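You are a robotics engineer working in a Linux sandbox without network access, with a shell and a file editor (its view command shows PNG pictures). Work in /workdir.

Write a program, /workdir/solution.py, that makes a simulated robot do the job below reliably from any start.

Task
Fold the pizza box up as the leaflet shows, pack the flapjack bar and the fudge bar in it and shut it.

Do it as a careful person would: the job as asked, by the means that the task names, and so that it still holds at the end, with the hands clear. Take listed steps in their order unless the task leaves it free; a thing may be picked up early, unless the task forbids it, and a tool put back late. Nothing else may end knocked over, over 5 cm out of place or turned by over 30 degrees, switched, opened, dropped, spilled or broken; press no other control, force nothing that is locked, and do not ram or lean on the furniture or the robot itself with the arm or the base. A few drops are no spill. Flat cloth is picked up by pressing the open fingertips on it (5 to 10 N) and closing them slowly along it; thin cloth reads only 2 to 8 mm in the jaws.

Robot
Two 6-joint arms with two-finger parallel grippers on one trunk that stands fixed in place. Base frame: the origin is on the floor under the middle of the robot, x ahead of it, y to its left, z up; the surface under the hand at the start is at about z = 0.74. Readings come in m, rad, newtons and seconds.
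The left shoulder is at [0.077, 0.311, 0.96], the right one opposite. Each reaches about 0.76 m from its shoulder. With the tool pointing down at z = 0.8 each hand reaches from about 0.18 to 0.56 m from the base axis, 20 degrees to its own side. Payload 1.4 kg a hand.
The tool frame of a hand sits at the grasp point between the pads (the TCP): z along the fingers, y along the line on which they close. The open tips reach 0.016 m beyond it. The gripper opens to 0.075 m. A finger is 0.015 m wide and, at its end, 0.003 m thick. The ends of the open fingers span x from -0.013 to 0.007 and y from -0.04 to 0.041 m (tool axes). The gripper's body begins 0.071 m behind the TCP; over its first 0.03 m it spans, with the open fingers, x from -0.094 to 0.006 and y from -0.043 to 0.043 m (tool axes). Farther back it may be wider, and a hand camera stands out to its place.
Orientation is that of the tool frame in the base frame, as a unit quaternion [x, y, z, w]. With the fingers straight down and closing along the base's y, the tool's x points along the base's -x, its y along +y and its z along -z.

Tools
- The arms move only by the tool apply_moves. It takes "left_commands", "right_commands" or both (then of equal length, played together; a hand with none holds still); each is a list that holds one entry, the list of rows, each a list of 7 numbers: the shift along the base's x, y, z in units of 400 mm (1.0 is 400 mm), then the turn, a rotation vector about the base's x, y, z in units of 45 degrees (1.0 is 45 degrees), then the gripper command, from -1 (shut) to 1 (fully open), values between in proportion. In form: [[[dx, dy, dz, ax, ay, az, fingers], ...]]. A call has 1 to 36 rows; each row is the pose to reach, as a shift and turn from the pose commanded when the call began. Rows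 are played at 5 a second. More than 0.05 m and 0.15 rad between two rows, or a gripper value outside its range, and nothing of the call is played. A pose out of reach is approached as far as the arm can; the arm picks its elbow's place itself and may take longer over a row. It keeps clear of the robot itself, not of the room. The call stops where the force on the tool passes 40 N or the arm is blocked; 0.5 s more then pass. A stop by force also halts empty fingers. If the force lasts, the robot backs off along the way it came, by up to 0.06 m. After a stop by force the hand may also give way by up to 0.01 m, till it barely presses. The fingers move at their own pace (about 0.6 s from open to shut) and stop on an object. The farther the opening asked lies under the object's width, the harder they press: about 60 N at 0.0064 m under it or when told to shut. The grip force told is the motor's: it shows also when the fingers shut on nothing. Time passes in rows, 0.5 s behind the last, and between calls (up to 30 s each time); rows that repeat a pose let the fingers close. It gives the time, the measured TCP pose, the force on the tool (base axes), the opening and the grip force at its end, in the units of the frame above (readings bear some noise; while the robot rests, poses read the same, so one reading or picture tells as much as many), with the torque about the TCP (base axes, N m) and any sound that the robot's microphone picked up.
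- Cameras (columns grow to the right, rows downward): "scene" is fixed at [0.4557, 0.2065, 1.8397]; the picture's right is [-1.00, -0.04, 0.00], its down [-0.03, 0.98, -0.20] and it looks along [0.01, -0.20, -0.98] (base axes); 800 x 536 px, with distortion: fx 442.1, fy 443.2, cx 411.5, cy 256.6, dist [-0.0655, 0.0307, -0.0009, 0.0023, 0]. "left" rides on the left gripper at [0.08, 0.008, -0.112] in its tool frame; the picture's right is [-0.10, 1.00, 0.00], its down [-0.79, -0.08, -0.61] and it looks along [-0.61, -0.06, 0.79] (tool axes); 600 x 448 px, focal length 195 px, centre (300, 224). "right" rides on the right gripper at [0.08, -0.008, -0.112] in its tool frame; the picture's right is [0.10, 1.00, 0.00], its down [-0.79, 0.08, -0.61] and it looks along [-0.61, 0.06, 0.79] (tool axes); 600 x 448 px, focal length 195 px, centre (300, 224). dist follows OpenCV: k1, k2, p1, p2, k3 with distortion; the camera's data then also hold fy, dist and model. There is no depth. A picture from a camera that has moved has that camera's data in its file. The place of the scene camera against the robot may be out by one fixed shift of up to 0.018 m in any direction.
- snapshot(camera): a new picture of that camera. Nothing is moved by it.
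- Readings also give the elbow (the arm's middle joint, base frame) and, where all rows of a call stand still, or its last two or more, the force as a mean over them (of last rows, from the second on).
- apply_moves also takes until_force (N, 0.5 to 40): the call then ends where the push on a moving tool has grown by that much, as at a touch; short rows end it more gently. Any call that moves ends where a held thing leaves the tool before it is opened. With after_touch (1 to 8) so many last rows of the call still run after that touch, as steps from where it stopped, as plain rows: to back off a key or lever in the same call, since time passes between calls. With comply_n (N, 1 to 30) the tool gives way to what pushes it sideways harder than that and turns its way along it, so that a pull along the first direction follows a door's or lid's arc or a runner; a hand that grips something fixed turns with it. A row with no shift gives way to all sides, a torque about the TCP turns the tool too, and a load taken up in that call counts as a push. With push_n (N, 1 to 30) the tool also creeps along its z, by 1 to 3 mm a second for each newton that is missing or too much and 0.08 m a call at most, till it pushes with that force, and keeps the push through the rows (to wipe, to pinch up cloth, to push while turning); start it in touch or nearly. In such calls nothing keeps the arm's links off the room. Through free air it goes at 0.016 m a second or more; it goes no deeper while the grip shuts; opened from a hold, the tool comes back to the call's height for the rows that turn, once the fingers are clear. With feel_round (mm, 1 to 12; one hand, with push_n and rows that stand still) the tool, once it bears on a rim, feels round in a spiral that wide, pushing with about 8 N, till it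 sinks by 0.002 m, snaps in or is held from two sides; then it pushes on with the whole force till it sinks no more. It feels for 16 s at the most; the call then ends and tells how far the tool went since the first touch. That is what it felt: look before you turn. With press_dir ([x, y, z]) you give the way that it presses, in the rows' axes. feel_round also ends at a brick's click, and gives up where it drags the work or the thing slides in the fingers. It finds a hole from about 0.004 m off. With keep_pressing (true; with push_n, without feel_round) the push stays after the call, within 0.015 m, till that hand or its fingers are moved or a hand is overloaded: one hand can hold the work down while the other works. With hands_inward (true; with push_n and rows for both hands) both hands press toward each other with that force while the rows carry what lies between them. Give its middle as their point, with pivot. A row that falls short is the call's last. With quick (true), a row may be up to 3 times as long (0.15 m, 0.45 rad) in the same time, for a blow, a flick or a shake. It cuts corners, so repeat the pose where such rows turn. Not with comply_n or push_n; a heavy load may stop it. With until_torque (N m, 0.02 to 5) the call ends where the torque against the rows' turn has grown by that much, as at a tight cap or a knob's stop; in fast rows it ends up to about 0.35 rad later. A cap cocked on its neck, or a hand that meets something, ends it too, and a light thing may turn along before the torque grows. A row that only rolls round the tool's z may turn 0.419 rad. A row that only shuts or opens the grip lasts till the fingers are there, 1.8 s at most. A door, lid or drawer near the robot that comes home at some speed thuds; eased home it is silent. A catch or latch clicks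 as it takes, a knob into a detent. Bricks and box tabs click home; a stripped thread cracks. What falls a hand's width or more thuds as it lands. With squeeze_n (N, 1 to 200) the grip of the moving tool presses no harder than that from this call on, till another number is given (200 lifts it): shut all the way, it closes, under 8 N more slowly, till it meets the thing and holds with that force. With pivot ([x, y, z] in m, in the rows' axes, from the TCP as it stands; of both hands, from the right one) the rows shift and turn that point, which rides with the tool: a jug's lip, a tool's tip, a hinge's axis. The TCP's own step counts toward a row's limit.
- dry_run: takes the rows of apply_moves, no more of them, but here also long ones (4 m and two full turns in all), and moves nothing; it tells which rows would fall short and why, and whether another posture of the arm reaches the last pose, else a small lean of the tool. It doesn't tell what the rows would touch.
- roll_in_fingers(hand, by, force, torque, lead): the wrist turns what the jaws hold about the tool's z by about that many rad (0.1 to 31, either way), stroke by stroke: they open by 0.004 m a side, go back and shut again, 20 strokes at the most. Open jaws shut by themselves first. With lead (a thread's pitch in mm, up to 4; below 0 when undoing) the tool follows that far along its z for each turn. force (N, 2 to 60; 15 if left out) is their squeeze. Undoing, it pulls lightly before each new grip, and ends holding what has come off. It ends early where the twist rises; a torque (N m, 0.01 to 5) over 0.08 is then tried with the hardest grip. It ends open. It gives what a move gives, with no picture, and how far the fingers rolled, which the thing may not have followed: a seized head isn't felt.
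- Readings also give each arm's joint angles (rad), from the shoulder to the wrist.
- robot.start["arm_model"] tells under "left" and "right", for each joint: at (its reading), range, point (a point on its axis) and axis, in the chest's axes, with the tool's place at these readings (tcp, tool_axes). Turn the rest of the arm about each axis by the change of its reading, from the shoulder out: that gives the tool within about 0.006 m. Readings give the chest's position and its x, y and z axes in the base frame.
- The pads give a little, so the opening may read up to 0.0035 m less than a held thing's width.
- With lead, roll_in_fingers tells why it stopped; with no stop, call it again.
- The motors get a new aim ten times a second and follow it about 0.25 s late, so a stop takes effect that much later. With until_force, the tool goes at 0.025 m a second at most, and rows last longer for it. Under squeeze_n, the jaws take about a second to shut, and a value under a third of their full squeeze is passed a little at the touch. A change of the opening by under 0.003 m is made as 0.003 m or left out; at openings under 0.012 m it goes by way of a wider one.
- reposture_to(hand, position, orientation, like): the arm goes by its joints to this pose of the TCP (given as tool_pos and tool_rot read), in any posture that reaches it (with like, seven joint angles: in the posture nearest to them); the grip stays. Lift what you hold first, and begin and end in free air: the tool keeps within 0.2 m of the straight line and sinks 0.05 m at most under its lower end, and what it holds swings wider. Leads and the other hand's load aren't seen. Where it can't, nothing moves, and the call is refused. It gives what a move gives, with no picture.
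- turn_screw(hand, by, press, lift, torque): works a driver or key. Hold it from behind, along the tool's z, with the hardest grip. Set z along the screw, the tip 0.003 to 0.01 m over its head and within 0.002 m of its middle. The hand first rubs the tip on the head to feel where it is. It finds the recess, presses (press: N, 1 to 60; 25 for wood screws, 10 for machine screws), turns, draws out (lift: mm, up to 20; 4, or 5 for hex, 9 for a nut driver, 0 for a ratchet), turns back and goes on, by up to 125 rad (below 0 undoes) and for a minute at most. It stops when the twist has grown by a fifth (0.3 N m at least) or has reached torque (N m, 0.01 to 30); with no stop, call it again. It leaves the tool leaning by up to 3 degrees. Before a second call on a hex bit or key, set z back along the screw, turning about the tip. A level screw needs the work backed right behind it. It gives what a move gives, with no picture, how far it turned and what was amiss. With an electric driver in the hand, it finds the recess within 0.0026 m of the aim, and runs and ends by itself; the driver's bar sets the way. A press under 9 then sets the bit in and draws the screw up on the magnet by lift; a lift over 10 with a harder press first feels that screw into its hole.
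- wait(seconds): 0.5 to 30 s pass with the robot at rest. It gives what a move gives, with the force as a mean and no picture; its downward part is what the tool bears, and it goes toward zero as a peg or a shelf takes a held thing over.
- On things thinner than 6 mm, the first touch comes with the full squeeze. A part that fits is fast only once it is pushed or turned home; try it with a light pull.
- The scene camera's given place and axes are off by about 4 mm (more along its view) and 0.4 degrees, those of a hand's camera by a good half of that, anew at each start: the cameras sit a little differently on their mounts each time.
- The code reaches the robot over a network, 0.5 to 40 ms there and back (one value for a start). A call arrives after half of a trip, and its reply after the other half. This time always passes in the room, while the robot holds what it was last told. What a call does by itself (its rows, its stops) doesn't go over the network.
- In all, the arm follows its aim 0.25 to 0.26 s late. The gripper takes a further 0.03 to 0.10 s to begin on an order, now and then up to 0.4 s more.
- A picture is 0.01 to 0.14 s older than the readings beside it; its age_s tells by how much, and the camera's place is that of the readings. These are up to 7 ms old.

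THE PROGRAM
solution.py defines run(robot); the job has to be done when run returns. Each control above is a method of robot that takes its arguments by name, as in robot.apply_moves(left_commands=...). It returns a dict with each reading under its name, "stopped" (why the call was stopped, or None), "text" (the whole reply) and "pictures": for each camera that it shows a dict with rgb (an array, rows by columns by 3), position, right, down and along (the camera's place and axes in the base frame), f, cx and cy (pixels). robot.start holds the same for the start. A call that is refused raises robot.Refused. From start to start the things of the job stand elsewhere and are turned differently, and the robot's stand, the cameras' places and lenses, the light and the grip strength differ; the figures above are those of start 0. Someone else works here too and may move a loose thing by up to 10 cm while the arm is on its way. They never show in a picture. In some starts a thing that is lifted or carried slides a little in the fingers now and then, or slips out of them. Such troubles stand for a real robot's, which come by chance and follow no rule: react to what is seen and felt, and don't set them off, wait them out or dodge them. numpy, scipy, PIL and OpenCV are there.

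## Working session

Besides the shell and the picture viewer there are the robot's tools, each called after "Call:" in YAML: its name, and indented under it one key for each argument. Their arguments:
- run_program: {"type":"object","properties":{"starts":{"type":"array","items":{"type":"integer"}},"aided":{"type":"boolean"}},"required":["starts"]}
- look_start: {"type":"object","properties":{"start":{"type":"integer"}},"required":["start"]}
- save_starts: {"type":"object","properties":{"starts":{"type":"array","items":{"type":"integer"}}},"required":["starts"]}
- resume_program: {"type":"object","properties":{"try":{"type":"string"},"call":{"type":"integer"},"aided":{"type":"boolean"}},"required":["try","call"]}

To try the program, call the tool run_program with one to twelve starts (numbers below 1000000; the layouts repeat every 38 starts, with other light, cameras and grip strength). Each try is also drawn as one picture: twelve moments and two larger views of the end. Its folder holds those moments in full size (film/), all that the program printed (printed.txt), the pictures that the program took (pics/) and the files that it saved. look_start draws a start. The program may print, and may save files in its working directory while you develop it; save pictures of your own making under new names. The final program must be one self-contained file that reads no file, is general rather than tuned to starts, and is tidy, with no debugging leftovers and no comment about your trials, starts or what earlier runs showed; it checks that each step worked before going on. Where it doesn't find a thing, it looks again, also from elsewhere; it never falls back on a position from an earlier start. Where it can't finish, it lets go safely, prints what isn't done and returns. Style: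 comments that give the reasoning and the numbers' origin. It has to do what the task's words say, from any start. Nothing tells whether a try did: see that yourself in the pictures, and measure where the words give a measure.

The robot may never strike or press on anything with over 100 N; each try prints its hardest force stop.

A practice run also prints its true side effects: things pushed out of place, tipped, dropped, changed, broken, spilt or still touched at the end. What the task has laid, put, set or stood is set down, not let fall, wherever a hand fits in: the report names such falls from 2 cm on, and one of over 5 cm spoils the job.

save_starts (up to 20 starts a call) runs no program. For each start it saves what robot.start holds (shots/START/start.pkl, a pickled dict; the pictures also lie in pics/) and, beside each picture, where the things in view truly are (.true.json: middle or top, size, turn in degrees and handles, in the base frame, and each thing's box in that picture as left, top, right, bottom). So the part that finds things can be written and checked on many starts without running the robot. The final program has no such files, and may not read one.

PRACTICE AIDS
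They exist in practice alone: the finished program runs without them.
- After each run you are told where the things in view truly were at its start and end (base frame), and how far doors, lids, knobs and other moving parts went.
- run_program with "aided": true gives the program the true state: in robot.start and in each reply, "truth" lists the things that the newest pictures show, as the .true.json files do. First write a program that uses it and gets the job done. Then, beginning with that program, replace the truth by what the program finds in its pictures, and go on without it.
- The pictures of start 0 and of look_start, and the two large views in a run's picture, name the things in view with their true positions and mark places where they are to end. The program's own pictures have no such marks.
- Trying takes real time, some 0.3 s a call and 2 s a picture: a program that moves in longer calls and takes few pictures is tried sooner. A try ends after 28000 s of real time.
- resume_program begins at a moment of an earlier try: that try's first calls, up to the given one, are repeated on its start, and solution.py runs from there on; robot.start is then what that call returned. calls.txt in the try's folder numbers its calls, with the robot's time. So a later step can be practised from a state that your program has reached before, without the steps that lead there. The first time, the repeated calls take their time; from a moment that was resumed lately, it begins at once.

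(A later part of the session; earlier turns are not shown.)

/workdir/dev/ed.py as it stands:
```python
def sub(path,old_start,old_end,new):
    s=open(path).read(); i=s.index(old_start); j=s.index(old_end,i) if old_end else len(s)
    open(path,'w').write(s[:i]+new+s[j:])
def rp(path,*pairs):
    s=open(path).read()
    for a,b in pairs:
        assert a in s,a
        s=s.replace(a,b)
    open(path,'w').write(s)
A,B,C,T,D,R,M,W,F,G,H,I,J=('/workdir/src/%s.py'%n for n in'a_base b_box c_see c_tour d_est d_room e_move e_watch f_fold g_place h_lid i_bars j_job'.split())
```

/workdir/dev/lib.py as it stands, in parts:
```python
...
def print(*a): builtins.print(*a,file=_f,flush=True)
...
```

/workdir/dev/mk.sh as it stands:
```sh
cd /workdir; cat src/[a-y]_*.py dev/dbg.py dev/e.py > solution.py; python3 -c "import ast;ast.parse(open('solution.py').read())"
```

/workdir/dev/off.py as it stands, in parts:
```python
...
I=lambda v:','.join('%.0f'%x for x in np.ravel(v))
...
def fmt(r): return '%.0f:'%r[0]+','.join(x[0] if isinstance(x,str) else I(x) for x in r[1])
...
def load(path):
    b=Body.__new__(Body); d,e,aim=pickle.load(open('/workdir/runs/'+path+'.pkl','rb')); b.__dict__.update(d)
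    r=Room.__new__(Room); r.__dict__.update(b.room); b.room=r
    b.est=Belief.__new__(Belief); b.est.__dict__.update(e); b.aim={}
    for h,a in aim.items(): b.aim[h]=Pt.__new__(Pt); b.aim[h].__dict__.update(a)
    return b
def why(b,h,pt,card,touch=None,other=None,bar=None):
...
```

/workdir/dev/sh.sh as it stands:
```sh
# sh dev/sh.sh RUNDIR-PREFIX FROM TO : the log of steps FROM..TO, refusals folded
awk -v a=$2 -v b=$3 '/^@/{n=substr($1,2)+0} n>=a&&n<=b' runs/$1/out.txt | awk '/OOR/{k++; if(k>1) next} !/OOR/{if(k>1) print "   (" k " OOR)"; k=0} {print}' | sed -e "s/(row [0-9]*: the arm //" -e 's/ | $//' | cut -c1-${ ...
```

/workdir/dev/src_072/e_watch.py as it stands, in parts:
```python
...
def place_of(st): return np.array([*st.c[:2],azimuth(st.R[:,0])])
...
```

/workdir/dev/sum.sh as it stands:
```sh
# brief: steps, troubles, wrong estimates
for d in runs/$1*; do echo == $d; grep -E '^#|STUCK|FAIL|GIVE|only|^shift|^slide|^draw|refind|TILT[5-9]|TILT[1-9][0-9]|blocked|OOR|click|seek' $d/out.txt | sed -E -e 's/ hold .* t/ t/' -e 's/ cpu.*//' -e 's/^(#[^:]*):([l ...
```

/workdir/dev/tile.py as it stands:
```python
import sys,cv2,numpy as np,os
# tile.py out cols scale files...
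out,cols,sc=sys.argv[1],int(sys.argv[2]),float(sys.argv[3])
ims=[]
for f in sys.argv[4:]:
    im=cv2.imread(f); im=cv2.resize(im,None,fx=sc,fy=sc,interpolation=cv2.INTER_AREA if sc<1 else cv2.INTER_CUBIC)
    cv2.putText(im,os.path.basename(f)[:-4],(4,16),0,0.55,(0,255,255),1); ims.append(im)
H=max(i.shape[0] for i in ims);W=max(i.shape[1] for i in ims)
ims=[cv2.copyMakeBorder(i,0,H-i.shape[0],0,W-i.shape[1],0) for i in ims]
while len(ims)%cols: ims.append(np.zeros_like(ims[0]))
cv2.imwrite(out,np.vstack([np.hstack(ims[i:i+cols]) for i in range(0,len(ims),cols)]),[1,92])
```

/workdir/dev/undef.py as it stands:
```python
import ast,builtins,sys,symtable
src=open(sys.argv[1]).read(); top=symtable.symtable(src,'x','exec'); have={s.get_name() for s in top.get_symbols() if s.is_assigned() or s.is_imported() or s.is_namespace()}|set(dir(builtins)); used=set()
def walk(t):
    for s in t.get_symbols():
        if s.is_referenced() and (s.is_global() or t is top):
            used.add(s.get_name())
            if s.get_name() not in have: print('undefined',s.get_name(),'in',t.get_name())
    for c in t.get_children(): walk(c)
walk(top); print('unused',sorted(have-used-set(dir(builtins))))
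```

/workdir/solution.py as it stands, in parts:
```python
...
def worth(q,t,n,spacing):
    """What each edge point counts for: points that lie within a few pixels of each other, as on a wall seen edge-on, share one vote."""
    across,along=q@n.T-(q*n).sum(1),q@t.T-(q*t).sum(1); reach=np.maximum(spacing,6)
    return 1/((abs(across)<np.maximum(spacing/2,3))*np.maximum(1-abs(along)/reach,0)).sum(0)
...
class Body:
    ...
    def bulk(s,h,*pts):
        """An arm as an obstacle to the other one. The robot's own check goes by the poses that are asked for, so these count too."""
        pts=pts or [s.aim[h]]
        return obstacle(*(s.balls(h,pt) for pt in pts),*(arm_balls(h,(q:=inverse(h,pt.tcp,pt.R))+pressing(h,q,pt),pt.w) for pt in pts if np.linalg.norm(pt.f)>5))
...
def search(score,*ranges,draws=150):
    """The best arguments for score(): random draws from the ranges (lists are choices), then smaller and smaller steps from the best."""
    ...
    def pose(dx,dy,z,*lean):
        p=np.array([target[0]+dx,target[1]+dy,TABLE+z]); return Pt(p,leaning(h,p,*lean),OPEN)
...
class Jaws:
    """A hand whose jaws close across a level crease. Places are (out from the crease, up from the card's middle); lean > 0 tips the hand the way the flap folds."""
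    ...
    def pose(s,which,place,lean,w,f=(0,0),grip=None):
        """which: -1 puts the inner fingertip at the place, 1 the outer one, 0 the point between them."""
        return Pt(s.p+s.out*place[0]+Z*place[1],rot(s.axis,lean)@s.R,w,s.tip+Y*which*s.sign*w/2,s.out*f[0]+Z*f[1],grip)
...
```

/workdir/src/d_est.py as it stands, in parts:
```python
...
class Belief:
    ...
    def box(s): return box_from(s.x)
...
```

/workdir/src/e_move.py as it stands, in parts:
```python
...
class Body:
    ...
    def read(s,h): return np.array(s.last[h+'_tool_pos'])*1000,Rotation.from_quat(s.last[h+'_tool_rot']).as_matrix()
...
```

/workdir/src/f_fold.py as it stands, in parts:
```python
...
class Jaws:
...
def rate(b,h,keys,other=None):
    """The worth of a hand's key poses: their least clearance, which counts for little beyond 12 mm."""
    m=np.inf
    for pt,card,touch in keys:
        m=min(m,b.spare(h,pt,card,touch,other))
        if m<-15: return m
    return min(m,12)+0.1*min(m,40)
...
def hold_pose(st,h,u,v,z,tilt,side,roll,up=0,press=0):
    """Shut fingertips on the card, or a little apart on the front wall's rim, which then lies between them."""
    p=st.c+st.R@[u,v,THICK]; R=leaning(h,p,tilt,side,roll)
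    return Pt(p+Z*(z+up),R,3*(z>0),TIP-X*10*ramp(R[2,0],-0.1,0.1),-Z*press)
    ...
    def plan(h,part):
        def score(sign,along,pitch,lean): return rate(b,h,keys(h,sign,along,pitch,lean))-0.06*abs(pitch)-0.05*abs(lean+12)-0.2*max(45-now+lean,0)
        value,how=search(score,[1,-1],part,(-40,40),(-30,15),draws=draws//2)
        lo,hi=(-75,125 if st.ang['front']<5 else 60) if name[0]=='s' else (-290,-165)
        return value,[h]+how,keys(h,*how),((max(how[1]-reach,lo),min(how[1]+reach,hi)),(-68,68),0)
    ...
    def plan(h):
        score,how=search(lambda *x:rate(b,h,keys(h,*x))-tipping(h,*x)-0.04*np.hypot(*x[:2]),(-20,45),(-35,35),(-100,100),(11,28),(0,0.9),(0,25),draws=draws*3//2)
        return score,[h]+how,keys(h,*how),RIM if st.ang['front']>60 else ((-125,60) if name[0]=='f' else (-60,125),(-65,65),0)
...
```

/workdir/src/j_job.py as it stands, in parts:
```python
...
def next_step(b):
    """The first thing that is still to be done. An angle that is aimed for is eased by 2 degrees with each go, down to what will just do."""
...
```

```bash
cd /workdir; cat > dev/t34.py <<'EOF'
exec(open('/workdir/dev/off.py').read())
_bp=best_pair
def best_pair(b,st,options,draws):
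    for value,how,keys,patch in options:
        print('   opt %.0f'%value,how[0],I(how[1:]),'rate %.0f'%rate(b,how[0],keys),'|',' ; '.join(why(b,how[0],*k).split()[0] for k in keys))
    return _bp(b,st,options,draws)
_ph=plan_hold
def plan_hold(b,st,h,patch,cards,other,draws=100,press=18):
    r=_ph(b,st,h,patch,cards,other,draws,press); touch=('front','top','inner','fear+','fear-','flap') if patch[2] else ('base','back','lid','front')
    print('      hold %.0f'%r[0],h,I(r[1]),why(b,h,hold_pose(st,h,*r[1],press=press),cards[0],touch,other)); return r
for ck in sys.argv[1:]:
    b=load(ck); st=b.est.box(); print(I(place_of(st)),{k:round(v) for k,v in st.ang.items() if abs(v)>3}); print(fmt(next_step(b).plan(b,st,100)))
EOF
python3 dev/t34.py 072_start26/ck_21 072_start26/ck_20
```

```text
406,-98,83 {'front': 49, 'top': 33, 'inner': 49, 'side+': 83, 'fear+': 84, 'bear+': 95, 'side-': 83, 'fear-': 83, 'bear-': 91}
      hold -12 right 86,68,52,40,-29,41 side+@17:1 other:7
      hold -18 right 86,-50,52,2,7,-24 other:-57 reach:-18
      hold 7 left 86,-25,52,13,-28,-5 lag:9 other:9
   opt -9 left 1,-34,-10,-40 rate 14 | inner@2:49 ; side-@47:60 ; side-@2:49 ; side-@47:25 ; base@2:21
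   opt -15 left 1,25,0,-40 rate 14 | inner@2:49 ; bar:67 ; base@2:60 ; base@2:25 ; base@2:20
   opt -18 right -1,-27,20,-27 rate -15 | j6:-15 ; j6:-15 ; j6:-26 ; j6:-30 ; j6:-34
   opt 9 right 1,36,-40,-33 rate 14 | reach:20 ; reach:41 ; chest:44 ; side+@73:24 ; side+@59:20
      hold -18 left -18,38,0,-4,-11,-100 other:-79 reach:-15
      hold 13 right -7,-0,0,23,5,-30 table@26:21 other:21
-9:l,1,-34,-10,-40
412,-94,83 {'top': 8, 'inner': 16, 'side+': 82, 'fear+': 85, 'bear+': 96, 'side-': 82, 'fear-': 85, 'bear-': 91}
      hold -6 right 86,68,52,28,-27,100 side+@17:2 other:18
      hold 3 right 86,-53,52,10,29,47 lag:7 other:12
   opt -5 left 1,-45,-11,-28 rate -3 | inner@2:28 ; bar:-3 ; inner@90:47 ; side-@2:39 ; side-@47:19 ; reach:-1
   opt 6 left 1,45,-29,-32 rate 12 | elbow:16 ; bar:11 ; elbow:37 ; side+@9:46 ; base@2:26 ; base@2:21
   opt -47 right -1,-22,40,-22 rate -41 | reach:-29 ; reach:-29 ; j6:-21 ; j6:-28 ; j6:-33 ; j6:-30
   opt -35 right -1,45,40,-22 rate -29 | reach:-26 ; reach:-28 ; j6:8 ; j6:2 ; side+@47:-4 ; side+@47:-11
      hold 13 right -34,4,0,13,5,-15 table@26:23 bear-@90:23
6:l,1,45,-29,-32
```

```bash
cd /workdir; python3 - <<'EOF'
exec(open('/workdir/dev/ed.py').read())
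rp(F,("""        score,how=search(lambda *x:rate(b,h,keys(h,*x))-0.1*abs(x[2])-0.1*(x[3]+40),[1,-1],span,(-40,40),(-40,-22),draws=draws*2//3)
""","""        def worth(sign,along,pitch,scoop): return rate(b,h,keys(h,sign,along,pitch,scoop))-0.1*abs(pitch+20*sign*np.sign(along))-0.1*(scoop+40)-0.08*(45-abs(along))
        score,how=search(worth,[1,-1],span,(-40,40),(-40,-22),draws=draws*2//3)
"""),("b.bulk(h,keys(h,*how)[-1][0]),draws//2)[0]+3)","b.bulk(h,Jaws(st,'front',h,*how[:3]).pose(0,(-3,10),0,9)),draws//2)[0]+3)"))
EOF
python3 dev/t34.py 072_start26/ck_21 072_start26/ck_20 072_start9/ck_20 072_start9/ck_22 072_start26/ck_19| grep -v '^  '; : > dev/e.py; sh dev/mk.sh; python3 dev/undef.py solution.py
```

```text
406,-98,83 {'front': 49, 'top': 33, 'inner': 49, 'side+': 83, 'fear+': 84, 'bear+': 95, 'side-': 83, 'fear-': 83, 'bear-': 91}
7:l,1,45,-20,-40
412,-94,83 {'top': 8, 'inner': 16, 'side+': 82, 'fear+': 85, 'bear+': 96, 'side-': 82, 'fear-': 85, 'bear-': 91}
8:l,1,45,-29,-37
402,-94,73 {'top': 12, 'inner': 18, 'side+': 84, 'fear+': 80, 'bear+': 94, 'side-': 84, 'fear-': 84, 'bear-': 89}
6:l,1,44,-20,-40
401,-83,54 {'front': 49, 'top': 31, 'inner': 48, 'side+': 84, 'fear+': 83, 'bear+': 94, 'side-': 85, 'fear-': 83, 'bear-': 90}
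8:l,1,44,-20,-40
426,-125,90 {'top': 8, 'inner': 15, 'side+': 83, 'fear+': 85, 'bear+': 95, 'side-': 82, 'fear-': 86, 'bear-': 91}
-8:l,1,45,-20,-40
unused ['I1', 'box_state', 'finger', 'os', 'resume', 'run']
```

Call:
run_program:
  starts: [0,6,16,2]
  aided: true

```text
start 0: the program ran to its end; ended at 1375 s after 586 calls; force stops 0; side effects: none; picture: runs/075_start0/film.png
truly, at the start (base frame, m): pizza box middle [0.442, -0.146, 0.741], turned 143.0 degrees; flapjack bar middle [0.533, 0.101, 0.748], turned 121.0 degrees; pizza box inside top [0.441, -0.148, 0.743], turned 143.0 degrees; fudge bar middle [0.609, 0.224, 0.748], turned 173.0 degrees; pizza box right side middle [0.352, -0.077, 0.741], turned to 0.0 degrees (shut 90.0, open 0.0); pizza box right back ear middle [0.281, -0.171, 0.741], turned to 0.0 degrees (shut 90.0, open 0.0); pizza box back wall middle [0.37, -0.24, 0.741], turned to -0.0 degrees (shut 90.0, open 0.0); pizza box right front ear middle [0.424, 0.016, 0.741], turned to -0.0 degrees (shut 90.0, open 0.0); pizza box right lid wing middle [0.218, -0.27, 0.741], turned to 0.0 degrees (shut 90.0, open 0.0); pizza box lid middle [0.301, -0.33, 0.741], turned to 0.0 degrees (shut 90.0, open 0.0); pizza box front wall middle [0.514, -0.052, 0.741], turned to -0.0 degrees (shut 90.0, open 0.0); pizza box wall top middle [0.532, -0.029, 0.741], turned to -0.0 degrees (shut 90.0, open 0.0); pizza box left back ear middle [0.46, -0.308, 0.741], turned to 0.0 degrees (shut 90.0, open 0.0); pizza box left side middle [0.532, -0.215, 0.741], turned to 0.0 degrees (shut 90.0, open 0.0); pizza box inner wall middle [0.55, -0.005, 0.741], turned to -0.0 degrees (shut 90.0, open 0.0); pizza box left lid wing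 middle [0.381, -0.395, 0.741], turned to 0.0 degrees (shut 90.0, open 0.0)
truly, at the end (base frame, m): pizza box middle [0.376, -0.117, 0.741], turned 163.0 degrees; pizza box back wall middle [0.35, -0.205, 0.768], turned to 87.9 degrees (shut 90.0, open 0.0); pizza box right back ear middle [0.296, -0.184, 0.768], turned to 90.4 degrees (shut 90.0, open 0.0); pizza box lid middle [0.374, -0.123, 0.791], turned to 94.2 degrees (shut 90.0, open 0.0); pizza box right lid wing middle [0.297, -0.097, 0.77], turned to 90.0 degrees (shut 90.0, open 0.0); leaflet middle [0.591, -0.429, 0.873], turned -138.0 degrees; pizza box right side middle [0.293, -0.092, 0.768], turned to 89.6 degrees (shut 90.0, open 0.0); pizza box left side middle [0.459, -0.142, 0.768], turned to 89.6 degrees (shut 90.0, open 0.0); pizza box wall top middle [0.402, -0.032, 0.795], turned to 79.0 degrees (shut 90.0, open 0.0); pizza box lid flap middle [0.4, -0.04, 0.766], turned to 85.6 degrees (shut 90.0, open 0.0); pizza box inner wall middle [0.401, -0.036, 0.77], turned to 100.0 degrees (shut 90.0, open 0.0); pizza box right front ear middle [0.347, -0.016, 0.768], turned to 89.6 degrees (shut 90.0, open 0.0); pizza box front wall middle [0.403, -0.029, 0.768], turned to 89.6 degrees (shut 90.0, open 0.0)
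truly, parts that move: pizza box right side turns from 90 (shut) to 0 (open) degrees: 0 at the start, 0 to 137 on the way, 89.6 at the end; pizza box right back ear turns from 90 (shut) to 0 (open) degrees: 0 at the start, -4.9 to 169.2 on the way, 90.4 at the end; pizza box back wall turns from 90 (shut) to 0 (open) degrees: -0 at the start, -0.5 to 90.5 on the way, 87.9 at the end; pizza box right front ear turns from 90 (shut) to 0 (open) degrees: -0 at the start, -4.9 to 149.4 on the way, 89.6 at the end; pizza box right lid wing turns from 90 (shut) to 0 (open) degrees: 0 at the start, 0 to 153.7 on the way, 90 at the end; pizza box lid turns from 90 (shut) to 0 (open) degrees: 0 at the start, -1.1 to 94.4 on the way, 94.2 at the end; pizza box front wall turns from 90 (shut) to 0 (open) degrees: -0 at the start, -0.1 to 92 on the way, 89.6 at the end; pizza box wall top turns from 90 (shut) to 0 (open) degrees: -0 at the start, -0 to 80.7 on the way, 79 at the end
Not done: shut the lid, and what follows it.

start 6: the program ran to its end; ended at 1161 s after 477 calls; force stops 0; side effects: none; picture: runs/075_start6/film.png
truly, at the start (base frame, m): pizza box middle [0.507, -0.208, 0.741], turned -151.0 degrees; flapjack bar middle [0.42, 0.098, 0.748], turned 2.0 degrees; pizza box inside top [0.508, -0.21, 0.743], turned -151.0 degrees; fudge bar middle [0.494, 0.229, 0.748], turned -23.0 degrees; pizza box right lid wing middle [0.531, -0.463, 0.741], turned to 0.0 degrees (shut 90.0, open 0.0); pizza box right back ear middle [0.465, -0.366, 0.741], turned to 0.0 degrees (shut 90.0, open 0.0); pizza box right side middle [0.408, -0.263, 0.741], turned to 0.0 degrees (shut 90.0, open 0.0); pizza box lid middle [0.619, -0.41, 0.741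], turned to 0.0 degrees (shut 90.0, open 0.0); pizza box back wall middle [0.565, -0.312, 0.741], turned to -0.0 degrees (shut 90.0, open 0.0); pizza box lid flap middle [0.672, -0.505, 0.741], turned to 0.0 degrees (shut 90.0, open 0.0)
truly, at the end (base frame, m): pizza box middle [0.313, 0.07, 0.749], turned -175.0 degrees; flapjack bar middle [0.42, 0.098, 0.748], turned 2.0 degrees; pizza box inside top [0.313, 0.068, 0.75], turned -175.0 degrees; fudge bar middle [0.494, 0.229, 0.748], turned -23.0 degrees; pizza box inner wall middle [0.293, 0.173, 0.81], turned to 72.4 degrees (shut 90.0, open 0.0); pizza box lid flap middle [0.342, -0.269, 0.754], turned to 0.5 degrees (shut 90.0, open 0.0); pizza box front wall middle [0.3, 0.177, 0.769], turned to 53.0 degrees (shut 90.0, open 0.0); pizza box left front ear middle [0.36, 0.167, 0.788], turned to 82.2 degrees (shut 90.0, open 0.0); pizza box lid middle [0.332, -0.161, 0.752], turned to 0.1 degrees (shut 90.0, open 0.0); pizza box right lid wing middle [0.232, -0.173, 0.734], turned to 0.1 degrees (shut 90.0, open 0.0); pizza box left lid wing middle [0.433, -0.155, 0.771], turned to 0.1 degrees (shut 90.0, open 0.0); pizza box left side middle [0.396, 0.078, 0.791], turned to 82.7 degrees (shut 90.0, open 0.0); pizza box right side middle [0.219, 0.062, 0.758], turned to 81.0 degrees (shut 90.0, open 0.0); pizza box back wall middle [0.323, -0.048, 0.75], turned to 0.1 degrees (shut 90.0, open 0.0); pizza box right back ear middle [0.254, -0.022, 0.769], turned to 92.8 degrees (shut 90.0, open 0.0); pizza box left back ear middle [0.374, -0.011, 0.79], turned to 94.0 degrees (shut 90.0, open 0.0)
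truly, parts that move: pizza box right lid wing turns from 90 (shut) to 0 (open) degrees: 0 at the start, 0 to 0.1 on the way, 0.1 at the end; pizza box right back ear turns from 90 (shut) to 0 (open) degrees: 0 at the start, -12.6 to 167.1 on the way, 92.8 at the end; pizza box right side turns from 90 (shut) to 0 (open) degrees: 0 at the start, 0 to 140.7 on the way, 81 at the end; pizza box lid turns from 90 (shut) to 0 (open) degrees: 0 at the start, -0.2 to 1.2 on the way, 0.1 at the end; pizza box back wall turns from 90 (shut) to 0 (open) degrees: -0 at the start, -0.4 to 2.2 on the way, 0.1 at the end; pizza box lid flap turns from 90 (shut) to 0 (open) degrees: 0 at the start, 0 to 0.5 on the way, 0.5 at the end; pizza box right front ear turns from 90 (shut) to 0 (open) degrees: -0 at the start, -12.6 to 151.8 on the way, 84.3 at the end; pizza box front wall turns from 90 (shut) to 0 (open) degrees: -0 at the start, -0.2 to 94.5 on the way, 53 at the end
Not done: roll the front, and what follows it.

start 16: the program ran to its end; ended at 1254 s after 555 calls; force stops 5, the hardest at 42 N; side effects: none; picture: runs/075_start16/film.png
truly, at the start (base frame, m): pizza box middle [0.387, -0.144, 0.741], turned 158.0 degrees; flapjack bar middle [0.295, 0.195, 0.748], turned 30.0 degrees; pizza box inside top [0.386, -0.145, 0.743], turned 158.0 degrees; fudge bar middle [0.592, 0.143, 0.748], turned 103.0 degrees; pizza box right side middle [0.282, -0.102, 0.741], turned to 0.0 degrees (shut 90.0, open 0.0); pizza box right back ear middle [0.238, -0.211, 0.741], turned to 0.0 degrees (shut 90.0, open 0.0); pizza box right front ear middle [0.325, 0.007, 0.741], turned to -0.0 degrees (shut 90.0, open 0.0); pizza box back wall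 middle [0.343, -0.254, 0.741], turned to -0.0 degrees (shut 90.0, open 0.0); pizza box inner wall middle [0.452, 0.021, 0.741], turned to -0.0 degrees (shut 90.0, open 0.0); pizza box wall top middle [0.442, -0.006, 0.741], turned to -0.0 degrees (shut 90.0, open 0.0); pizza box front wall middle [0.43, -0.034, 0.741], turned to -0.0 degrees (shut 90.0, open 0.0); pizza box left side middle [0.492, -0.186, 0.741], turned to -0.0 degrees (shut 90.0, open 0.0); pizza box right lid wing middle [0.204, -0.324, 0.741], turned to 0.0 degrees (shut 90.0, open 0.0); pizza box left back ear middle [0.448, -0.295, 0.741], turned to 0.0 degrees (shut 90.0, open 0.0); pizza box lid middle [0.301, -0.359, 0.741], turned to 0.0 degrees (shut 90.0, open 0.0); pizza box left front ear middle [0.535, -0.077, 0.741], turned to -0.0 degrees (shut 90.0, open 0.0)
truly, at the end (base frame, m): pizza box middle [0.438, -0.035, 0.741], turned 179.0 degrees; flapjack bar middle [0.402, -0.037, 0.751], turned -91.0 degrees; pizza box right back ear middle [0.379, -0.122, 0.768], turned to 89.4 degrees (shut 90.0, open 0.0); pizza box back wall middle [0.436, -0.127, 0.768], turned to 87.4 degrees (shut 90.0, open 0.0); pizza box right lid wing middle [0.356, -0.036, 0.778], turned to 89.5 degrees (shut 90.0, open 0.0); pizza box right front ear middle [0.382, 0.055, 0.768], turned to 89.6 degrees (shut 90.0, open 0.0); pizza box right side middle [0.351, -0.033, 0.768], turned to 89.6 degrees (shut 90.0, open 0.0); pizza box lid middle [0.438, -0.042, 0.799], turned to 89.9 degrees (shut 90.0, open 0.0); pizza box wall top middle [0.44, 0.054, 0.795], turned to 87.3 degrees (shut 90.0, open 0.0); pizza box front wall middle [0.44, 0.057, 0.768], turned to 89.5 degrees (shut 90.0, open 0.0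); pizza box lid flap middle [0.439, 0.045, 0.781], turned to 89.3 degrees (shut 90.0, open 0.0); pizza box inner wall middle [0.44, 0.05, 0.769], turned to 91.9 degrees (shut 90.0, open 0.0)
truly, parts that move: pizza box right side turns from 90 (shut) to 0 (open) degrees: 0 at the start, 0 to 142.3 on the way, 89.6 at the end; pizza box right back ear turns from 90 (shut) to 0 (open) degrees: 0 at the start, -13 to 166.6 on the way, 89.4 at the end; pizza box right front ear turns from 90 (shut) to 0 (open) degrees: -0 at the start, -12.8 to 145.3 on the way, 89.6 at the end; pizza box back wall turns from 90 (shut) to 0 (open) degrees: -0 at the start, -0.9 to 90.5 on the way, 87.4 at the end; pizza box inner wall turns from 90 (shut) to 0 (open) degrees: -0 at the start, -0.2 to 122.4 on the way, 91.9 at the end; pizza box wall top turns from 90 (shut) to 0 (open) degrees: -0 at the start, -0 to 88.8 on the way, 87.3 at the end; pizza box front wall turns from 90 (shut) to 0 (open) degrees: -0 at the start, -0.2 to 94.5 on the way, 89.5 at the end; pizza box left side turns from 90 (shut) to 0 (open) degrees: -0 at the start, -0 to 141.1 on the way, 89.5 at the end
The box is folded, packed and shut.

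start 2: the program ran to its end; ended at 1283 s after 568 calls; force stops 1, the hardest at 40 N; side effects: none; picture: runs/075_start2/film.png
truly, at the start (base frame, m): pizza box middle [0.393, -0.017, 0.741], turned 131.0 degrees; flapjack bar middle [0.594, 0.215, 0.748], turned -124.0 degrees; pizza box inside top [0.392, -0.018, 0.743], turned 131.0 degrees; fudge bar middle [0.683, 0.07, 0.748], turned 73.0 degrees; pizza box back wall middle [0.304, -0.095, 0.741], turned to -0.0 degrees (shut 90.0, open 0.0); pizza box left back ear middle [0.379, -0.179, 0.741], turned to 0.0 degrees (shut 90.0, open 0.0); pizza box lid middle [0.219, -0.169, 0.741], turned to 0.0 degrees (shut 90.0, open 0.0); pizza box right back ear middle [0.23, -0.009, 0.741], turned to 0.0 degrees (shut 90.0, open 0.0); pizza box left lid wing middle [0.284, -0.249, 0.741], turned to 0.0 degrees (shut 90.0, open 0.0); pizza box right lid wing middle [0.149, -0.094, 0.741], turned to 0.0 degrees (shut 90.0, open 0.0); pizza box left side middle [0.467, -0.102, 0.741], turned to -0.0 degrees (shut 90.0, open 0.0); pizza box right side middle [0.318, 0.068, 0.741], turned to -0.0 degrees (shut 90.0, open 0.0); pizza box lid flap middle [0.138, -0.241, 0.741], turned to 0.0 degrees (shut 90.0, open 0.0); pizza box front wall middle [0.482, 0.061, 0.741], turned to -0.0 degrees (shut 90.0, open 0.0); pizza box left front ear middle [0.556, -0.024, 0.741], turned to -0.0 degrees (shut 90.0, open 0.0); pizza box right front ear middle [0.407, 0.146, 0.741], turned to -0.0 degrees (shut 90.0, open 0.0)
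truly, at the end (base frame, m): pizza box middle [0.432, 0.047, 0.741], turned -163.0 degrees; flapjack bar middle [0.397, 0.03, 0.751], turned 107.0 degrees; pizza box inside top [0.433, 0.045, 0.743], turned -163.0 degrees; fudge bar middle [0.677, 0.077, 0.748], turned 76.0 degrees; pizza box right lid wing middle [0.417, -0.179, 0.824], turned to 90.4 degrees (shut 90.0, open 0.0); pizza box lid flap middle [0.521, -0.238, 0.863], turned to 53.0 degrees (shut 90.0, open 0.0); pizza box wall top middle [0.406, 0.131, 0.795], turned to 79.0 degrees (shut 90.0, open 0.0); pizza box front wall middle [0.405, 0.135, 0.768], turned to 89.6 degrees (shut 90.0, open 0.0); pizza box inner wall middle [0.407, 0.128, 0.77], turned to 100.1 degrees (shut 90.0, open 0.0); pizza box lid middle [0.497, -0.16, 0.804], turned to -1.4 degrees (shut 90.0, open 0.0); pizza box right back ear middle [0.403, -0.054, 0.769], turned to 91.2 degrees (shut 90.0, open 0.0); leaflet middle [0.644, -0.385, 0.873], turned -147.0 degrees; pizza box right side middle [0.349, 0.021, 0.768], turned to 88.7 degrees (shut 90.0, open 0.0); pizza box left lid wing middle [0.575, -0.129, 0.824], turned to 86.7 degrees (shut 90.0, open 0.0); pizza box back wall middle [0.467, -0.063, 0.754], turned to 27.3 degrees (shut 90.0, open 0.0)
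truly, parts that move: pizza box back wall turns from 90 (shut) to 0 (open) degrees: -0 at the start, -1.3 to 75.9 on the way, 27.3 at the end; pizza box left back ear turns from 90 (shut) to 0 (open) degrees: 0 at the start, -10.2 to 157.5 on the way, 91 at the end; pizza box lid turns from 90 (shut) to 0 (open) degrees: 0 at the start, -1.5 to 7.2 on the way, -1.4 at the end; pizza box right back ear turns from 90 (shut) to 0 (open) degrees: 0 at the start, -5.1 to 160.1 on the way, 91.2 at the end; pizza box left lid wing turns from 90 (shut) to 0 (open) degrees: 0 at the start, 0 to 153.8 on the way, 86.7 at the end; pizza box right lid wing turns from 90 (shut) to 0 (open) degrees: 0 at the start, 0 to 153.2 on the way, 90.4 at the end; pizza box left side turns from 90 (shut) to 0 (open) degrees: -0 at the start, -0 to 139.6 on the way, 91.4 at the end; pizza box right side turns from 90 (shut) to 0 (open) degrees: -0 at the start, -0 to 137.1 on the way, 88.7 at the end
Not done: pack the fudge, and what follows it.
```

```bash
cd /workdir; sh dev/sum.sh 075 | fold -w 4000
```

```text
== runs/075_start0
#pinch side- 13r t29;#pinch side+ 11r t70;#crease side+ 15l t125;#crease side+ 14l t157;#crease side- 14r t182;#turn bear+ 6l t214;OOR left other arm;#turn bear- 5r t280;#turn fear+ 12l t324;turn fear- only -3;shift 436,-146,53 -> 365,-110,68;#turn fear- 6l t410;#pinch inner 12l t440;#true side+ 15l t504;#true side- 15r t536;#true side+ 14r t558;#pinch inner 9r t586;#true side- 15r t611;#true side+ 14r t635;#roll the front 12l t662;click, click;#true bear+ 11r t734;pinch wing+ only -16;shift 390,-139,71 -> 560,-80,30;#pinch wing+ 12r t799;#pinch wing- 13r t840;#crease wing+ 15l t892;#crease wing- 15r t920;pinch flap only -13;shift 559,-79,31 -> 365,-125,75;#pinch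 flap 8r t976;9x OOR right body;#raise the back 6r t1030;#pack the flapjack 0 t1068;#pack the fudge 0 t1098;#shut the lid 13r t1122;#check the lid 0 t1182;#shut the lid 7r t1216;shut the lid only 6;#shut the lid 6r t1322;STUCK a crease has given way;#shut the lid 14r t1357;STUCK a crease has given way;GIVE UP shut the lid;
Not done: shut the lid, and what follows it.
== runs/075_start16
#pinch side- 13r t33;#pinch side+ 9r t77;#crease side+ 13r t118;#crease side- 15r t162;#crease side- 12r t202;turn bear+ only -3;shift 381,-147,69 -> 410,-95,90;#turn bear+ 9r t277;#turn bear- 9r t312;#turn fear+ 8l t338;#turn fear- 9l t380;#pinch inner 11l t415;#true side+ 12r t508;#true side- 14r t530;roll the front only -5;shift 443,-138,89 -> 410,-140,68;#roll the front 11l t605; v68l FAIL 0.48/56 ERR B8,21,0 front:47~4 inner:48~4;STUCK the box is not as expected;refind 0.74 400,-160,70 {};#true side+ 15l t682;2x OOR left other arm;STUCK an arm cannot follow its way;5x OOR left other arm;#true side- 11r t702;#roll the front 13l t722;click, click;pinch wing+ only -18;shift 403,-160,70 -> 500,-5,52;#pinch wing+ 11r t816;#pinch wing- 13r t860;#crease wing+ 11l t901;2x OOR left other arm;#crease wing- 13r t931;#crease wing- 14r t960;pinch flap only -10;shift 494,-3,51 -> 440,-35,90;#pinch flap 12r t1010;#raise the back 12r t1053;#pack the flapjack 0 t1092;#pack the flapjack 0 t1114;#pack the fudge 0 t1139;#shut the lid 13r t1161;#check the lid 0 t1222;
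The box is folded, packed and shut.
== runs/075_start2
#pinch side- 13r t35;pinch side+ only -25;shift 384,-18,43 -> 440,-110,52;#pinch side+ 12r t94;#crease side+ 14l t142;#crease side+ 14l t178;#crease side- 10r t201;#crease side- 11r t234;#turn bear+ 5l t264;4x OOR left other arm;STUCK an arm cannot follow its way;2x OOR left other arm;#turn bear- 7r t325;#turn fear+ 12l t364;turn fear- only -13;shift 449,-115,52 -> 395,-170,60;turn fear- only 2;shift 396,-170,60 -> 410,-80,60;#turn fear- 2l t484;#pinch inner 8l t525;#true side+ 13l t620;#true side+ 13l t654;#true side- 14r t668;roll the front only 6;shift 418,-77,61 -> 410,-110,52;#true side- 14r t721;#turn fear- 14l t738;#true side- 14r t773;#roll the front 10l t798;click, click;pinch wing+ only -16;shift 411,-106,53 -> 500,25,52;#pinch wing+ 13r t893;#pinch wing- 13r t956;#crease wing+ 15l t1003;#crease wing- 15r t1033;pinch flap only -11;shift 497,23,52 -> 485,25,82;#crease wing- 7r t1081;#pinch flap 12r t1106;#raise the back 12r t1152;#pack the flapjack 0 t1191;#pack the fudge 0 t1228;draw 3 left 25,-22,140,41,-27,83;seek fudge 0.61 684,72,78 true 681,74,748,75,0;#pack the fudge 0 t1247;draw 3 left 25,-22,134,44,-29,26;seek fudge 0.61 680,72,78 true 677,77,748,76,0;#pack the fudge 0 t1264;draw 3 left 25,-23,131,45,17,-16;seek fudge 0.61 680,72,78 true 677,77,748,76,0;#pack the fudge 0 t1281;STUCK no clear way for the right arm;GIVE UP pack the fudge;
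Not done: pack the fudge, and what follows it.
== runs/075_start6
pinch side- only -20;slide 503,-207,119 -> 470,-230,119 14 right -64,0,8,2,-2;pinch side+ only -19;slide 489,-226,119 -> 455,-155,119 14 right -65,1,1,5,-16;pinch side+ only -8;#pinch side+ -8l t62;pinch side- only -13;shift 457,-154,120 -> 425,-155,90;#pinch side- 11r t139; !! row 34 (right hand): the arm was blocked (hand on s ;#crease side+ 12r t199;#crease side- 14r t239;#crease side- 14r t277;#turn bear+ 8r t311;#turn bear- 9r t341;#turn fear+ 9l t380;#turn fear- 8l t424;pinch inner only -5;shift 412,-151,91 -> 425,-170,75;#pinch inner 9r t484;#true side+ 14l t504;OOR left other arm;#true side+ 14l t525;2x OOR left other arm;STUCK an arm cannot follow its way;#true side- 14r t549;#true side- 14r t571;#turn fear- 13l t604;#pinch inner 6r t645;#true side- 14r t656;#pinch inner 7r t679;roll the front only -14;shift 419,-162,71 -> 380,-215,82;#true side+ 14l t732;3x OOR left other arm;STUCK an arm cannot follow its way;#roll the front 9l t750;#true side+ 14l t817;#true side- 13r t846;#roll the front 9l t873;#roll the front 11l t932;2x OOR left other arm; v101l FAIL 0.43/61 top=37 B351,-202,87 TILT10 ERR B25,-50,-1 top:78~3 inner:10;STUCK the box is not as expected;refind 0.63 308,64,97 {'front': (11, 39), 'top': (11, 39), 'inner': (21, 49), 's; v102r FAIL 0.40/69 front=53 top=20 inner=72 side+=81 side-=83 fear+=84 fear-=8; v103r 0.65/89 TILT10 ERR B3,3,2 front:25~5 inner:35~6; v104l 0.60/61 TILT10 ERR front:46~3 top:40~4 inner:57~6; v105l FAIL 0.51/99 TILT10 ERR front:46~3 top:40~4 inner:57~6;STUCK the box is not as expected;refind 0.91 304,68,97 {}; v106r FAIL 0.33/114 TILT10 ERR front:46~4 inner:57~4; v107r 0.66/118 TILT10 ERR front:48~5 top:42~6 inner:59~4;roll the front only -5;shift 310,71,96 -> 380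,-65,82; v108l FAIL 0.50/55 TILT10 ERR front:48~5 top:42~6 inner:59~4;STUCK the box is not as expected;refind 0.91 308,68,96 {}; v109r FAIL 0.27/95 TILT10 ERR front:48~4 inner:59~4; v110r 0.76/123 TILT10 ERR front:45~8 top:39~3 inner:56~3;#roll the front -4l t1120; v111r FAIL 0.29/91 TILT10 ERR front:45~8 top:39~3 inner:56~3;STUCK the box is not as expected;refind 0.91 304,68,96 {}; v112r FAIL 0.35/110 TILT10 ERR front:45~4 top:39~4 inner:56~4; v113r 0.75/134 TILT10 ERR front:44~4 top:37~4 inner:55~4 side-:89~1;GIVE UP roll the front;
Not done: roll the front, and what follows it.
```

```bash
cd /workdir; grep -n '^@\|^#' runs/075_start0/out.txt | grep -B1 'shut\|check' | grep @ | tr '\n' ' '; n=$(grep -B1 '^#shut' runs/075_start0/out.txt | grep @ | head -1 | cut -c2-3); sh dev/sh.sh 075_start0 $n 60 170 | cut -c1-170 | head -70
```

```text
306:@30 1122.5 328:@31 1182.5 332:@32 1215.6 354:@33 1322.1 360:@34 1357.1 @30 1122.5
#shut the lid 13:r,-1,0,-7,-40 hold 89,1,52,15,-19,40 t1122 cpu149
  v109l  0.75/194  
    hold l 93,4,53 e 5,3,-2 F 1,1,16 w4/1
  v110r  0.82/59  
    under r -288,0,53 e 1,1,-1 F -2,-2,-1 w0/45
    40 r -251,-2,111 e 1,-2,3 F -2,0,-1 w0/46 | back=39
    70 r -157,1,174 e 2,1,1 F -2,-3,-1 w0/46 | back=67 lid=5
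    110 r -70,1,133 e -5,1,-3 F -3,-1,2 w0/46 | back=90 lid=16
    130 r -44,3,114 e -2,4,-2 F -3,-1,2 w0/46 | lid=38
    159 r -12,-3,87 e 5,-3,4 F -1,0,3 w0/46 | lid=64 B380,-103,74
tuck 14:1,0,-5
  v111l  0.76/154  
    on l 98,0,117 e 0,0,2 F 3,7,-1 w0/46
    0.5 l 81,2,99 e 0,2,-2 F 5,9,0 w0/46 | back=89 lid=67 flap=86
    1 l 66,3,101 e 1,3,1 F 6,1,1 w0/46 | back=85 lid=72 flap=105 bear+=89 bear-=89
    set l 65,1,99 e 0,1,0 F 6,7,1 w0/46
    in l 66,-1,62 e -12,7,4 F 1,0,1 w0/46 | back=87 lid=85 flap=92 B377,-117,73
    in r -26,1,67 e -1,-2,-1 F -1,-2,4 w0/46
    deeper r -26,1,60 e -2,-2,0 F -1,-1,6 w0/46 | lid=89 flap=90
    home r -25,0,51 e -1,-3,-1 F -2,1,13 w0/46 | back=89 lid=93 flap=87 side+=90 bear+=91 bear-=91
  v112r  0.42/94  ERR lid:89~1
@31 1182.5
#check the lid 0  t1182 cpu154
  v113r  0.42/50  ERR lid:79~4 flap:60~18 bear+:95~5
  v114r  0.48/89  ERR lid:83~2 flap:79~2
@32 1215.6
#shut the lid 7:r,-1,0,2,-40 hold 89,0,52,20,-30,25 t1216 cpu164
  v115l  0.46/105  ERR lid:84~2 flap:78~2
    hold l 93,2,52 e 3,1,-2 F 0,1,15 w3/0 | back=88 lid=94 flap=85
  v116r  0.42/70  ERR lid:87~2 flap:60~15
    under r -36,2,113 e 1,2,0 F -1,3,0 w0/46
    159 r -19,1,81 e -2,0,-2 F -1,1,1 w0/46
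tuck 14:1,0,-6
  v117l  0.67/116  ERR lid:69~2 flap:60~26 bear+:95~4 wing+:83~1
    on l 99,0,115 e 0,0,3 F 2,9,-1 w0/46
    0.5 l 77,3,94 e -6,3,-2 F 1,5,-1 w0/46
    1 l 53,3,103 e -14,3,8 F 3,5,0 w0/46
    set l 62,0,96 e -6,0,1 F -1,-1,-1 w0/46
    in l 71,2,64 e -19,4,9 F -1,-1,1 w0/46
    in r -15,0,66 e -3,1,-6 F 0,-1,2 w0/46
    deeper r -17,3,54 e -6,5,-11 F -1,1,2 w0/45
    home r -16,3,51 e -6,4,-5 F -2,1,12 w0/45 | back=90 lid=92 flap=88
  v118r  0.54/116 back=88 lid=94 flap=86 ERR back:27~6 lid:7~6 flap:55~10 bear+:95~6 wing+:83~2
  v119r  0.26/26  ERR lid:84~2 flap:60~18 wing+:83~2
  v120r  0.57/102  ERR lid:48~16 flap:55~9 wing+:83~2
  v121r  0.44/48  ERR lid:77~5 flap:60~18 wing+:83~2
  v122r  0.63/84  ERR lid:88~1 flap:57~4 wing+:83~2
@33 1322.1
shut the lid only 6
  places 16 best 10
#shut the lid 6:r,-1,1,1,-40 hold 89,0,52,20,9,100 t1322 cpu220
  v123l  0.87/86  ERR back:55~9 lid:48~10 flap:55~10 wing+:83~3
STUCK a crease has given way
@34 1357.1
#shut the lid 14:r,-1,-1,0,-40 hold 89,1,52,10,-21,26 t1357 cpu223
  v124l  0.49/115  ERR lid:84~6 flap:66~10 wing+:83~3
STUCK a crease has given way
GIVE UP shut the lid
```

```bash
cd /workdir; r=runs/075_start0; python3 dev/tile.py view/a.jpg 3 0.8 $r/v112_right.jpg $r/v113_right.jpg $r/v114_right.jpg $r/v116_right.jpg $r/v117_left.jpg $r/v122_right.jpg
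```

```text
(no output)
```

View /workdir/view/a.jpg

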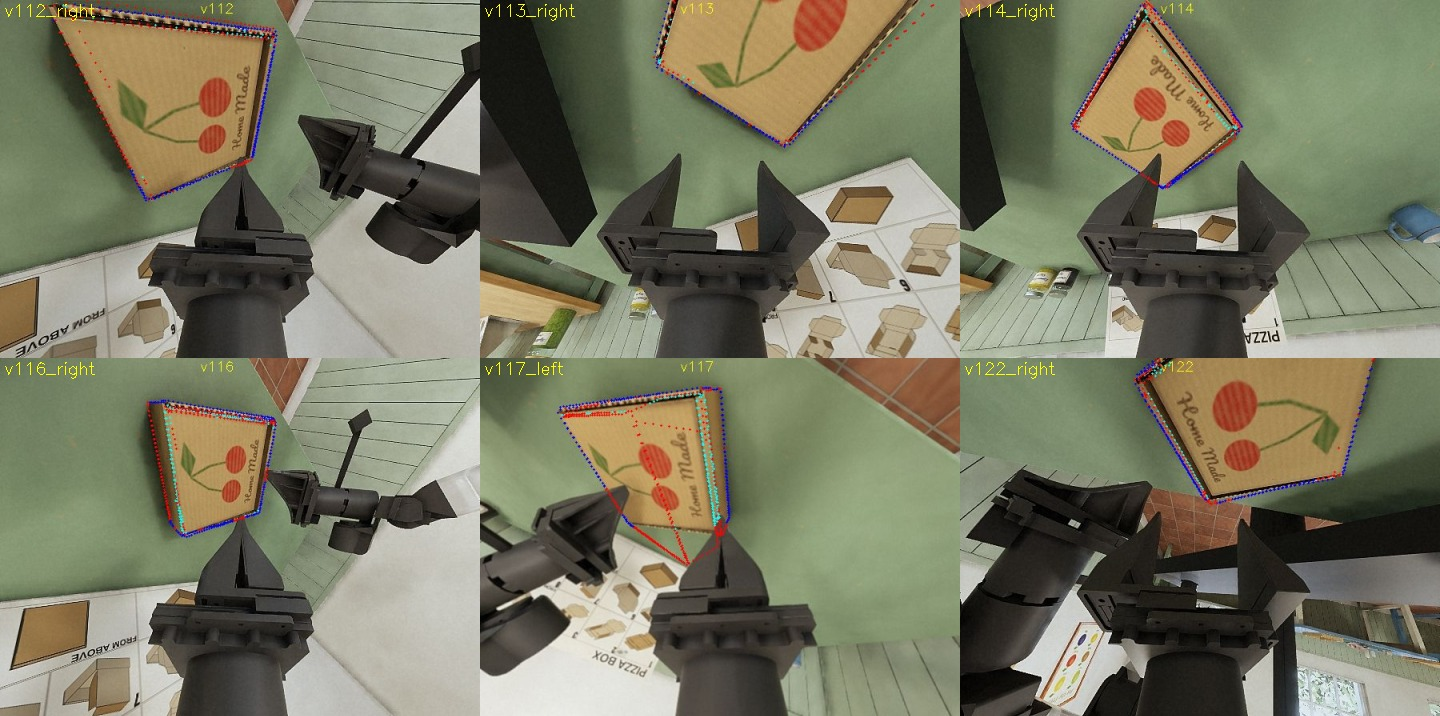

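```bash
cd /workdir; cat > dev/step.sh <<'EOF'
# sh dev/step.sh RUN PATTERN : the logs of all steps whose name matches
for n in $(grep -B8 "^#$2" runs/$1/out.txt | awk -v p="^#$2" '/^@/{n=substr($1,2)} $0~p{print n}'); do sh dev/sh.sh $1 $n $n ${3:-150} | grep -v '^  v[0-9]*[lr]  [0-9./]*  $' | grep -v '^  places\| only '; done
EOF
for r in 075_start16 075_start0 075_start2; do sh dev/step.sh $r roll 130; done
```

```text
@15 604.6
#roll the front 11:l,1,45,-20,-36 hold -18,2,0,16,5,-23 t605 cpu116
   !! row 3 (right hand):  limit at 40 N (the readings ar 
    hold r -24,6,1 e -6,4,-1 F -2,0,22 w0/0
    80 l 154,46,43 e 0,1,-2 F 4,1,-3 w0/38 | front=19 top=13 inner=40
    115 l 117,46,74 e -6,1,5 F 4,-1,0 w18/0 | front=58 inner=38 side+=78 side-=78 fear+=80 fear-=80
    148 l 84,46,75 e 0,1,1 F 2,4,2 w59/0 | front=87 top=10 inner=32 fear+=89 fear-=89
    180 l 69,45,63 e 9,0,3 F 4,3,7 w56/0 | front=94 top=24 inner=48 fear+=110 fear-=111
    205 l 66,46,59 e 7,1,14 F 7,7,15 w37/0 | top=33 fear+=112 fear-=113
    down l 99,48,55 e 12,3,41 F 9,7,27 w35/0 | top=37 inner=47 side+=80
    hard l 80,41,57 e -10,-4,43 F 0,5,18 w0/41 | top=43 inner=43 side+=81 side-=81
  v65l  0.89/163 front=53 top=21 inner=24 fear+=81 fear-=81 B401,-158,69 ERR top:39~8 inner:55~9
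  v66l  0.61/75  ERR top:38~5 inner:54~4
  v67l  0.63/115  ERR B8,21,0 front:47~4 inner:48~4
  v68l FAIL 0.48/56  ERR B8,21,0 front:47~4 inner:48~4
STUCK the box is not as expected
refind 0.74 400,-160,70 {}
  v69r  0.78/280  ERR front:42~4 inner:37~3
  v70r  0.88/194  ERR front:42~3 inner:37~3
@18 722.5
#roll the front 13:l,1,45,-21,-40 hold -18,-2,0,17,0,-39 t722 cpu139
    hold r -24,3,1 e -7,7,-1 F -4,5,23 w0/40
    115 l 114,45,75 e -9,0,6 F 1,1,-1 w18/0 | front=64 fear+=83 fear-=85
    148 l 88,45,71 e 5,0,-3 F 3,3,3 w60/0 | front=84 top=25 inner=26 side-=82 fear+=88 fear-=88
    180 l 75,45,61 e 15,0,1 F 5,5,8 w57/0 | front=92 top=37 inner=42 fear+=97 fear-=100
    205 l 67,41,57 e 7,-4,11 F 7,5,13 w38/0 | top=40 inner=52
    down l 90,38,35 e 6,-9,21 F 7,4,19 w36/4 | top=28 inner=97 side+=83 fear+=92 fear-=92
    hard l 88,36,37 e -1,-10,22 F -1,-3,12 w19/47 | front=89 top=34 inner=113 side+=85 side-=85 fear+=90 fear-=90
    down l 91,56,0 e 7,9,-15 F 6,3,14 w36/4 | top=36 inner=111
    hard l 93,54,3 e 5,8,-11 F -4,-4,1 w8/52 | top=57 inner=122 side+=88 side-=88
    eased l 90,53,2 e 1,8,-9 F -1,-2,4 w10/7
press 11 86,-46,52,6,24,9
  v77r  0.96/96 top=59 inner=120 ERR top:83~2 inner:98~2
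    15 r 81,-44,56 e -8,5,1 F -2,2,14 w2/0
   !!  ['heard: click, click']
    30 r 78,-41,50 e -10,8,-5 F -1,0,29 w1/0 | top=82 inner=98
  v78l  0.90/157 top=88 inner=92 side+=89 side-=89 
@18 662.3
#roll the front 12:l,1,45,-20,-27 hold -41,5,0,11,5,-8 t662 cpu109
    hold r -47,9,1 e -7,5,-1 F -1,1,20 w0/45
    80 l 157,47,43 e 3,2,-2 F 4,-1,-3 w0/46 | front=12 top=15 inner=48
    115 l 122,47,70 e 0,2,2 F 4,2,0 w18/0 | front=45 top=17 inner=53
    148 l 79,46,77 e -4,1,3 F 3,5,2 w60/0 | front=82 top=14 inner=46 side-=80 fear+=88 fear-=88
    180 l 66,44,59 e 5,-1,-1 F 4,7,7 w57/0 | front=92 top=22 inner=71 fear+=101 fear-=100
    205 l 59,41,57 e 0,-4,11 F 6,8,13 w37/0 | top=20 inner=76
    down l 89,40,50 e -2,-7,36 F 6,5,24 w36/0 | top=17 inner=86 fear+=98 fear-=97
    hard l 89,39,48 e -3,-7,34 F 2,4,19 w14/46 | front=90 inner=119 side+=84 side-=84 fear+=90 fear-=90
    down l 91,44,16 e 0,-3,2 F 7,4,18 w35/0 | top=30 inner=115
    hard l 92,41,15 e 0,-4,1 F -1,-2,3 w8/55 | top=57 inner=123 side+=88 side-=88
    eased l 87,46,3 e 0,1,-8 F 0,-1,6 w10/8 | inner=121
press 11 86,-56,52,5,24,3
  v74r  0.91/71 top=59 inner=120 ERR top:83~2 inner:98~2
    15 r 83,-57,55 e -2,-1,0 F 0,0,14 w2/0 | top=62 inner=117
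   !!  ['heard: click, click']
    30 r 80,-56,49 e -6,-1,-6 F 3,-2,27 w1/0 | top=80 inner=100
@22 797.8
#roll the front 10:l,1,45,-20,-36 hold -30,1,0,13,0,-40 t798 cpu150
    hold r -35,1,1 e -1,-1,-2 F -1,0,21 w0/40
    80 l 157,43,45 e 4,-2,-1 F 6,-5,-1 w0/38 | front=17 top=12 inner=44
    115 l 118,42,74 e -4,-3,5 F 4,-3,2 w19/0 | front=56
    148 l 81,42,77 e -3,-2,3 F 2,-5,3 w60/0 | front=86 inner=42 fear+=89 fear-=89
    180 l 69,43,62 e 9,-2,2 F 1,0,8 w57/0 | front=92 top=25 inner=59 fear+=96 fear-=100
    205 l 67,43,57 e 8,-2,11 F 5,1,16 w37/0 | inner=73 fear-=98
    down l 89,40,35 e 4,-8,21 F 5,6,20 w35/10 | top=20 inner=105 side+=83 fear+=91 fear-=91
    hard l 87,39,36 e -2,-7,22 F 2,6,15 w21/52 | front=90 top=29 inner=115 side+=85 side-=85 fear+=90 fear-=90
    down l 90,46,1 e 4,-1,-14 F 5,-2,15 w36/15 | inner=117
    hard l 93,45,4 e 4,-1,-11 F 0,-4,2 w8/57 | top=56 inner=123 side+=87 side-=87
    eased l 90,45,3 e 1,1,-8 F 0,0,7 w12/1 | top=58 inner=121
press 8 86,-46,52,12,21,-31
  v86r  0.93/77 top=60 inner=119 ERR top:83~2 inner:98~2
    15 r 83,-49,56 e 0,-3,2 F 1,0,15 w1/0
   !!  ['heard: click, click']
    30 r 81,-49,52 e -3,-3,-3 F -1,2,26 w1/0 | top=80 inner=100
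```

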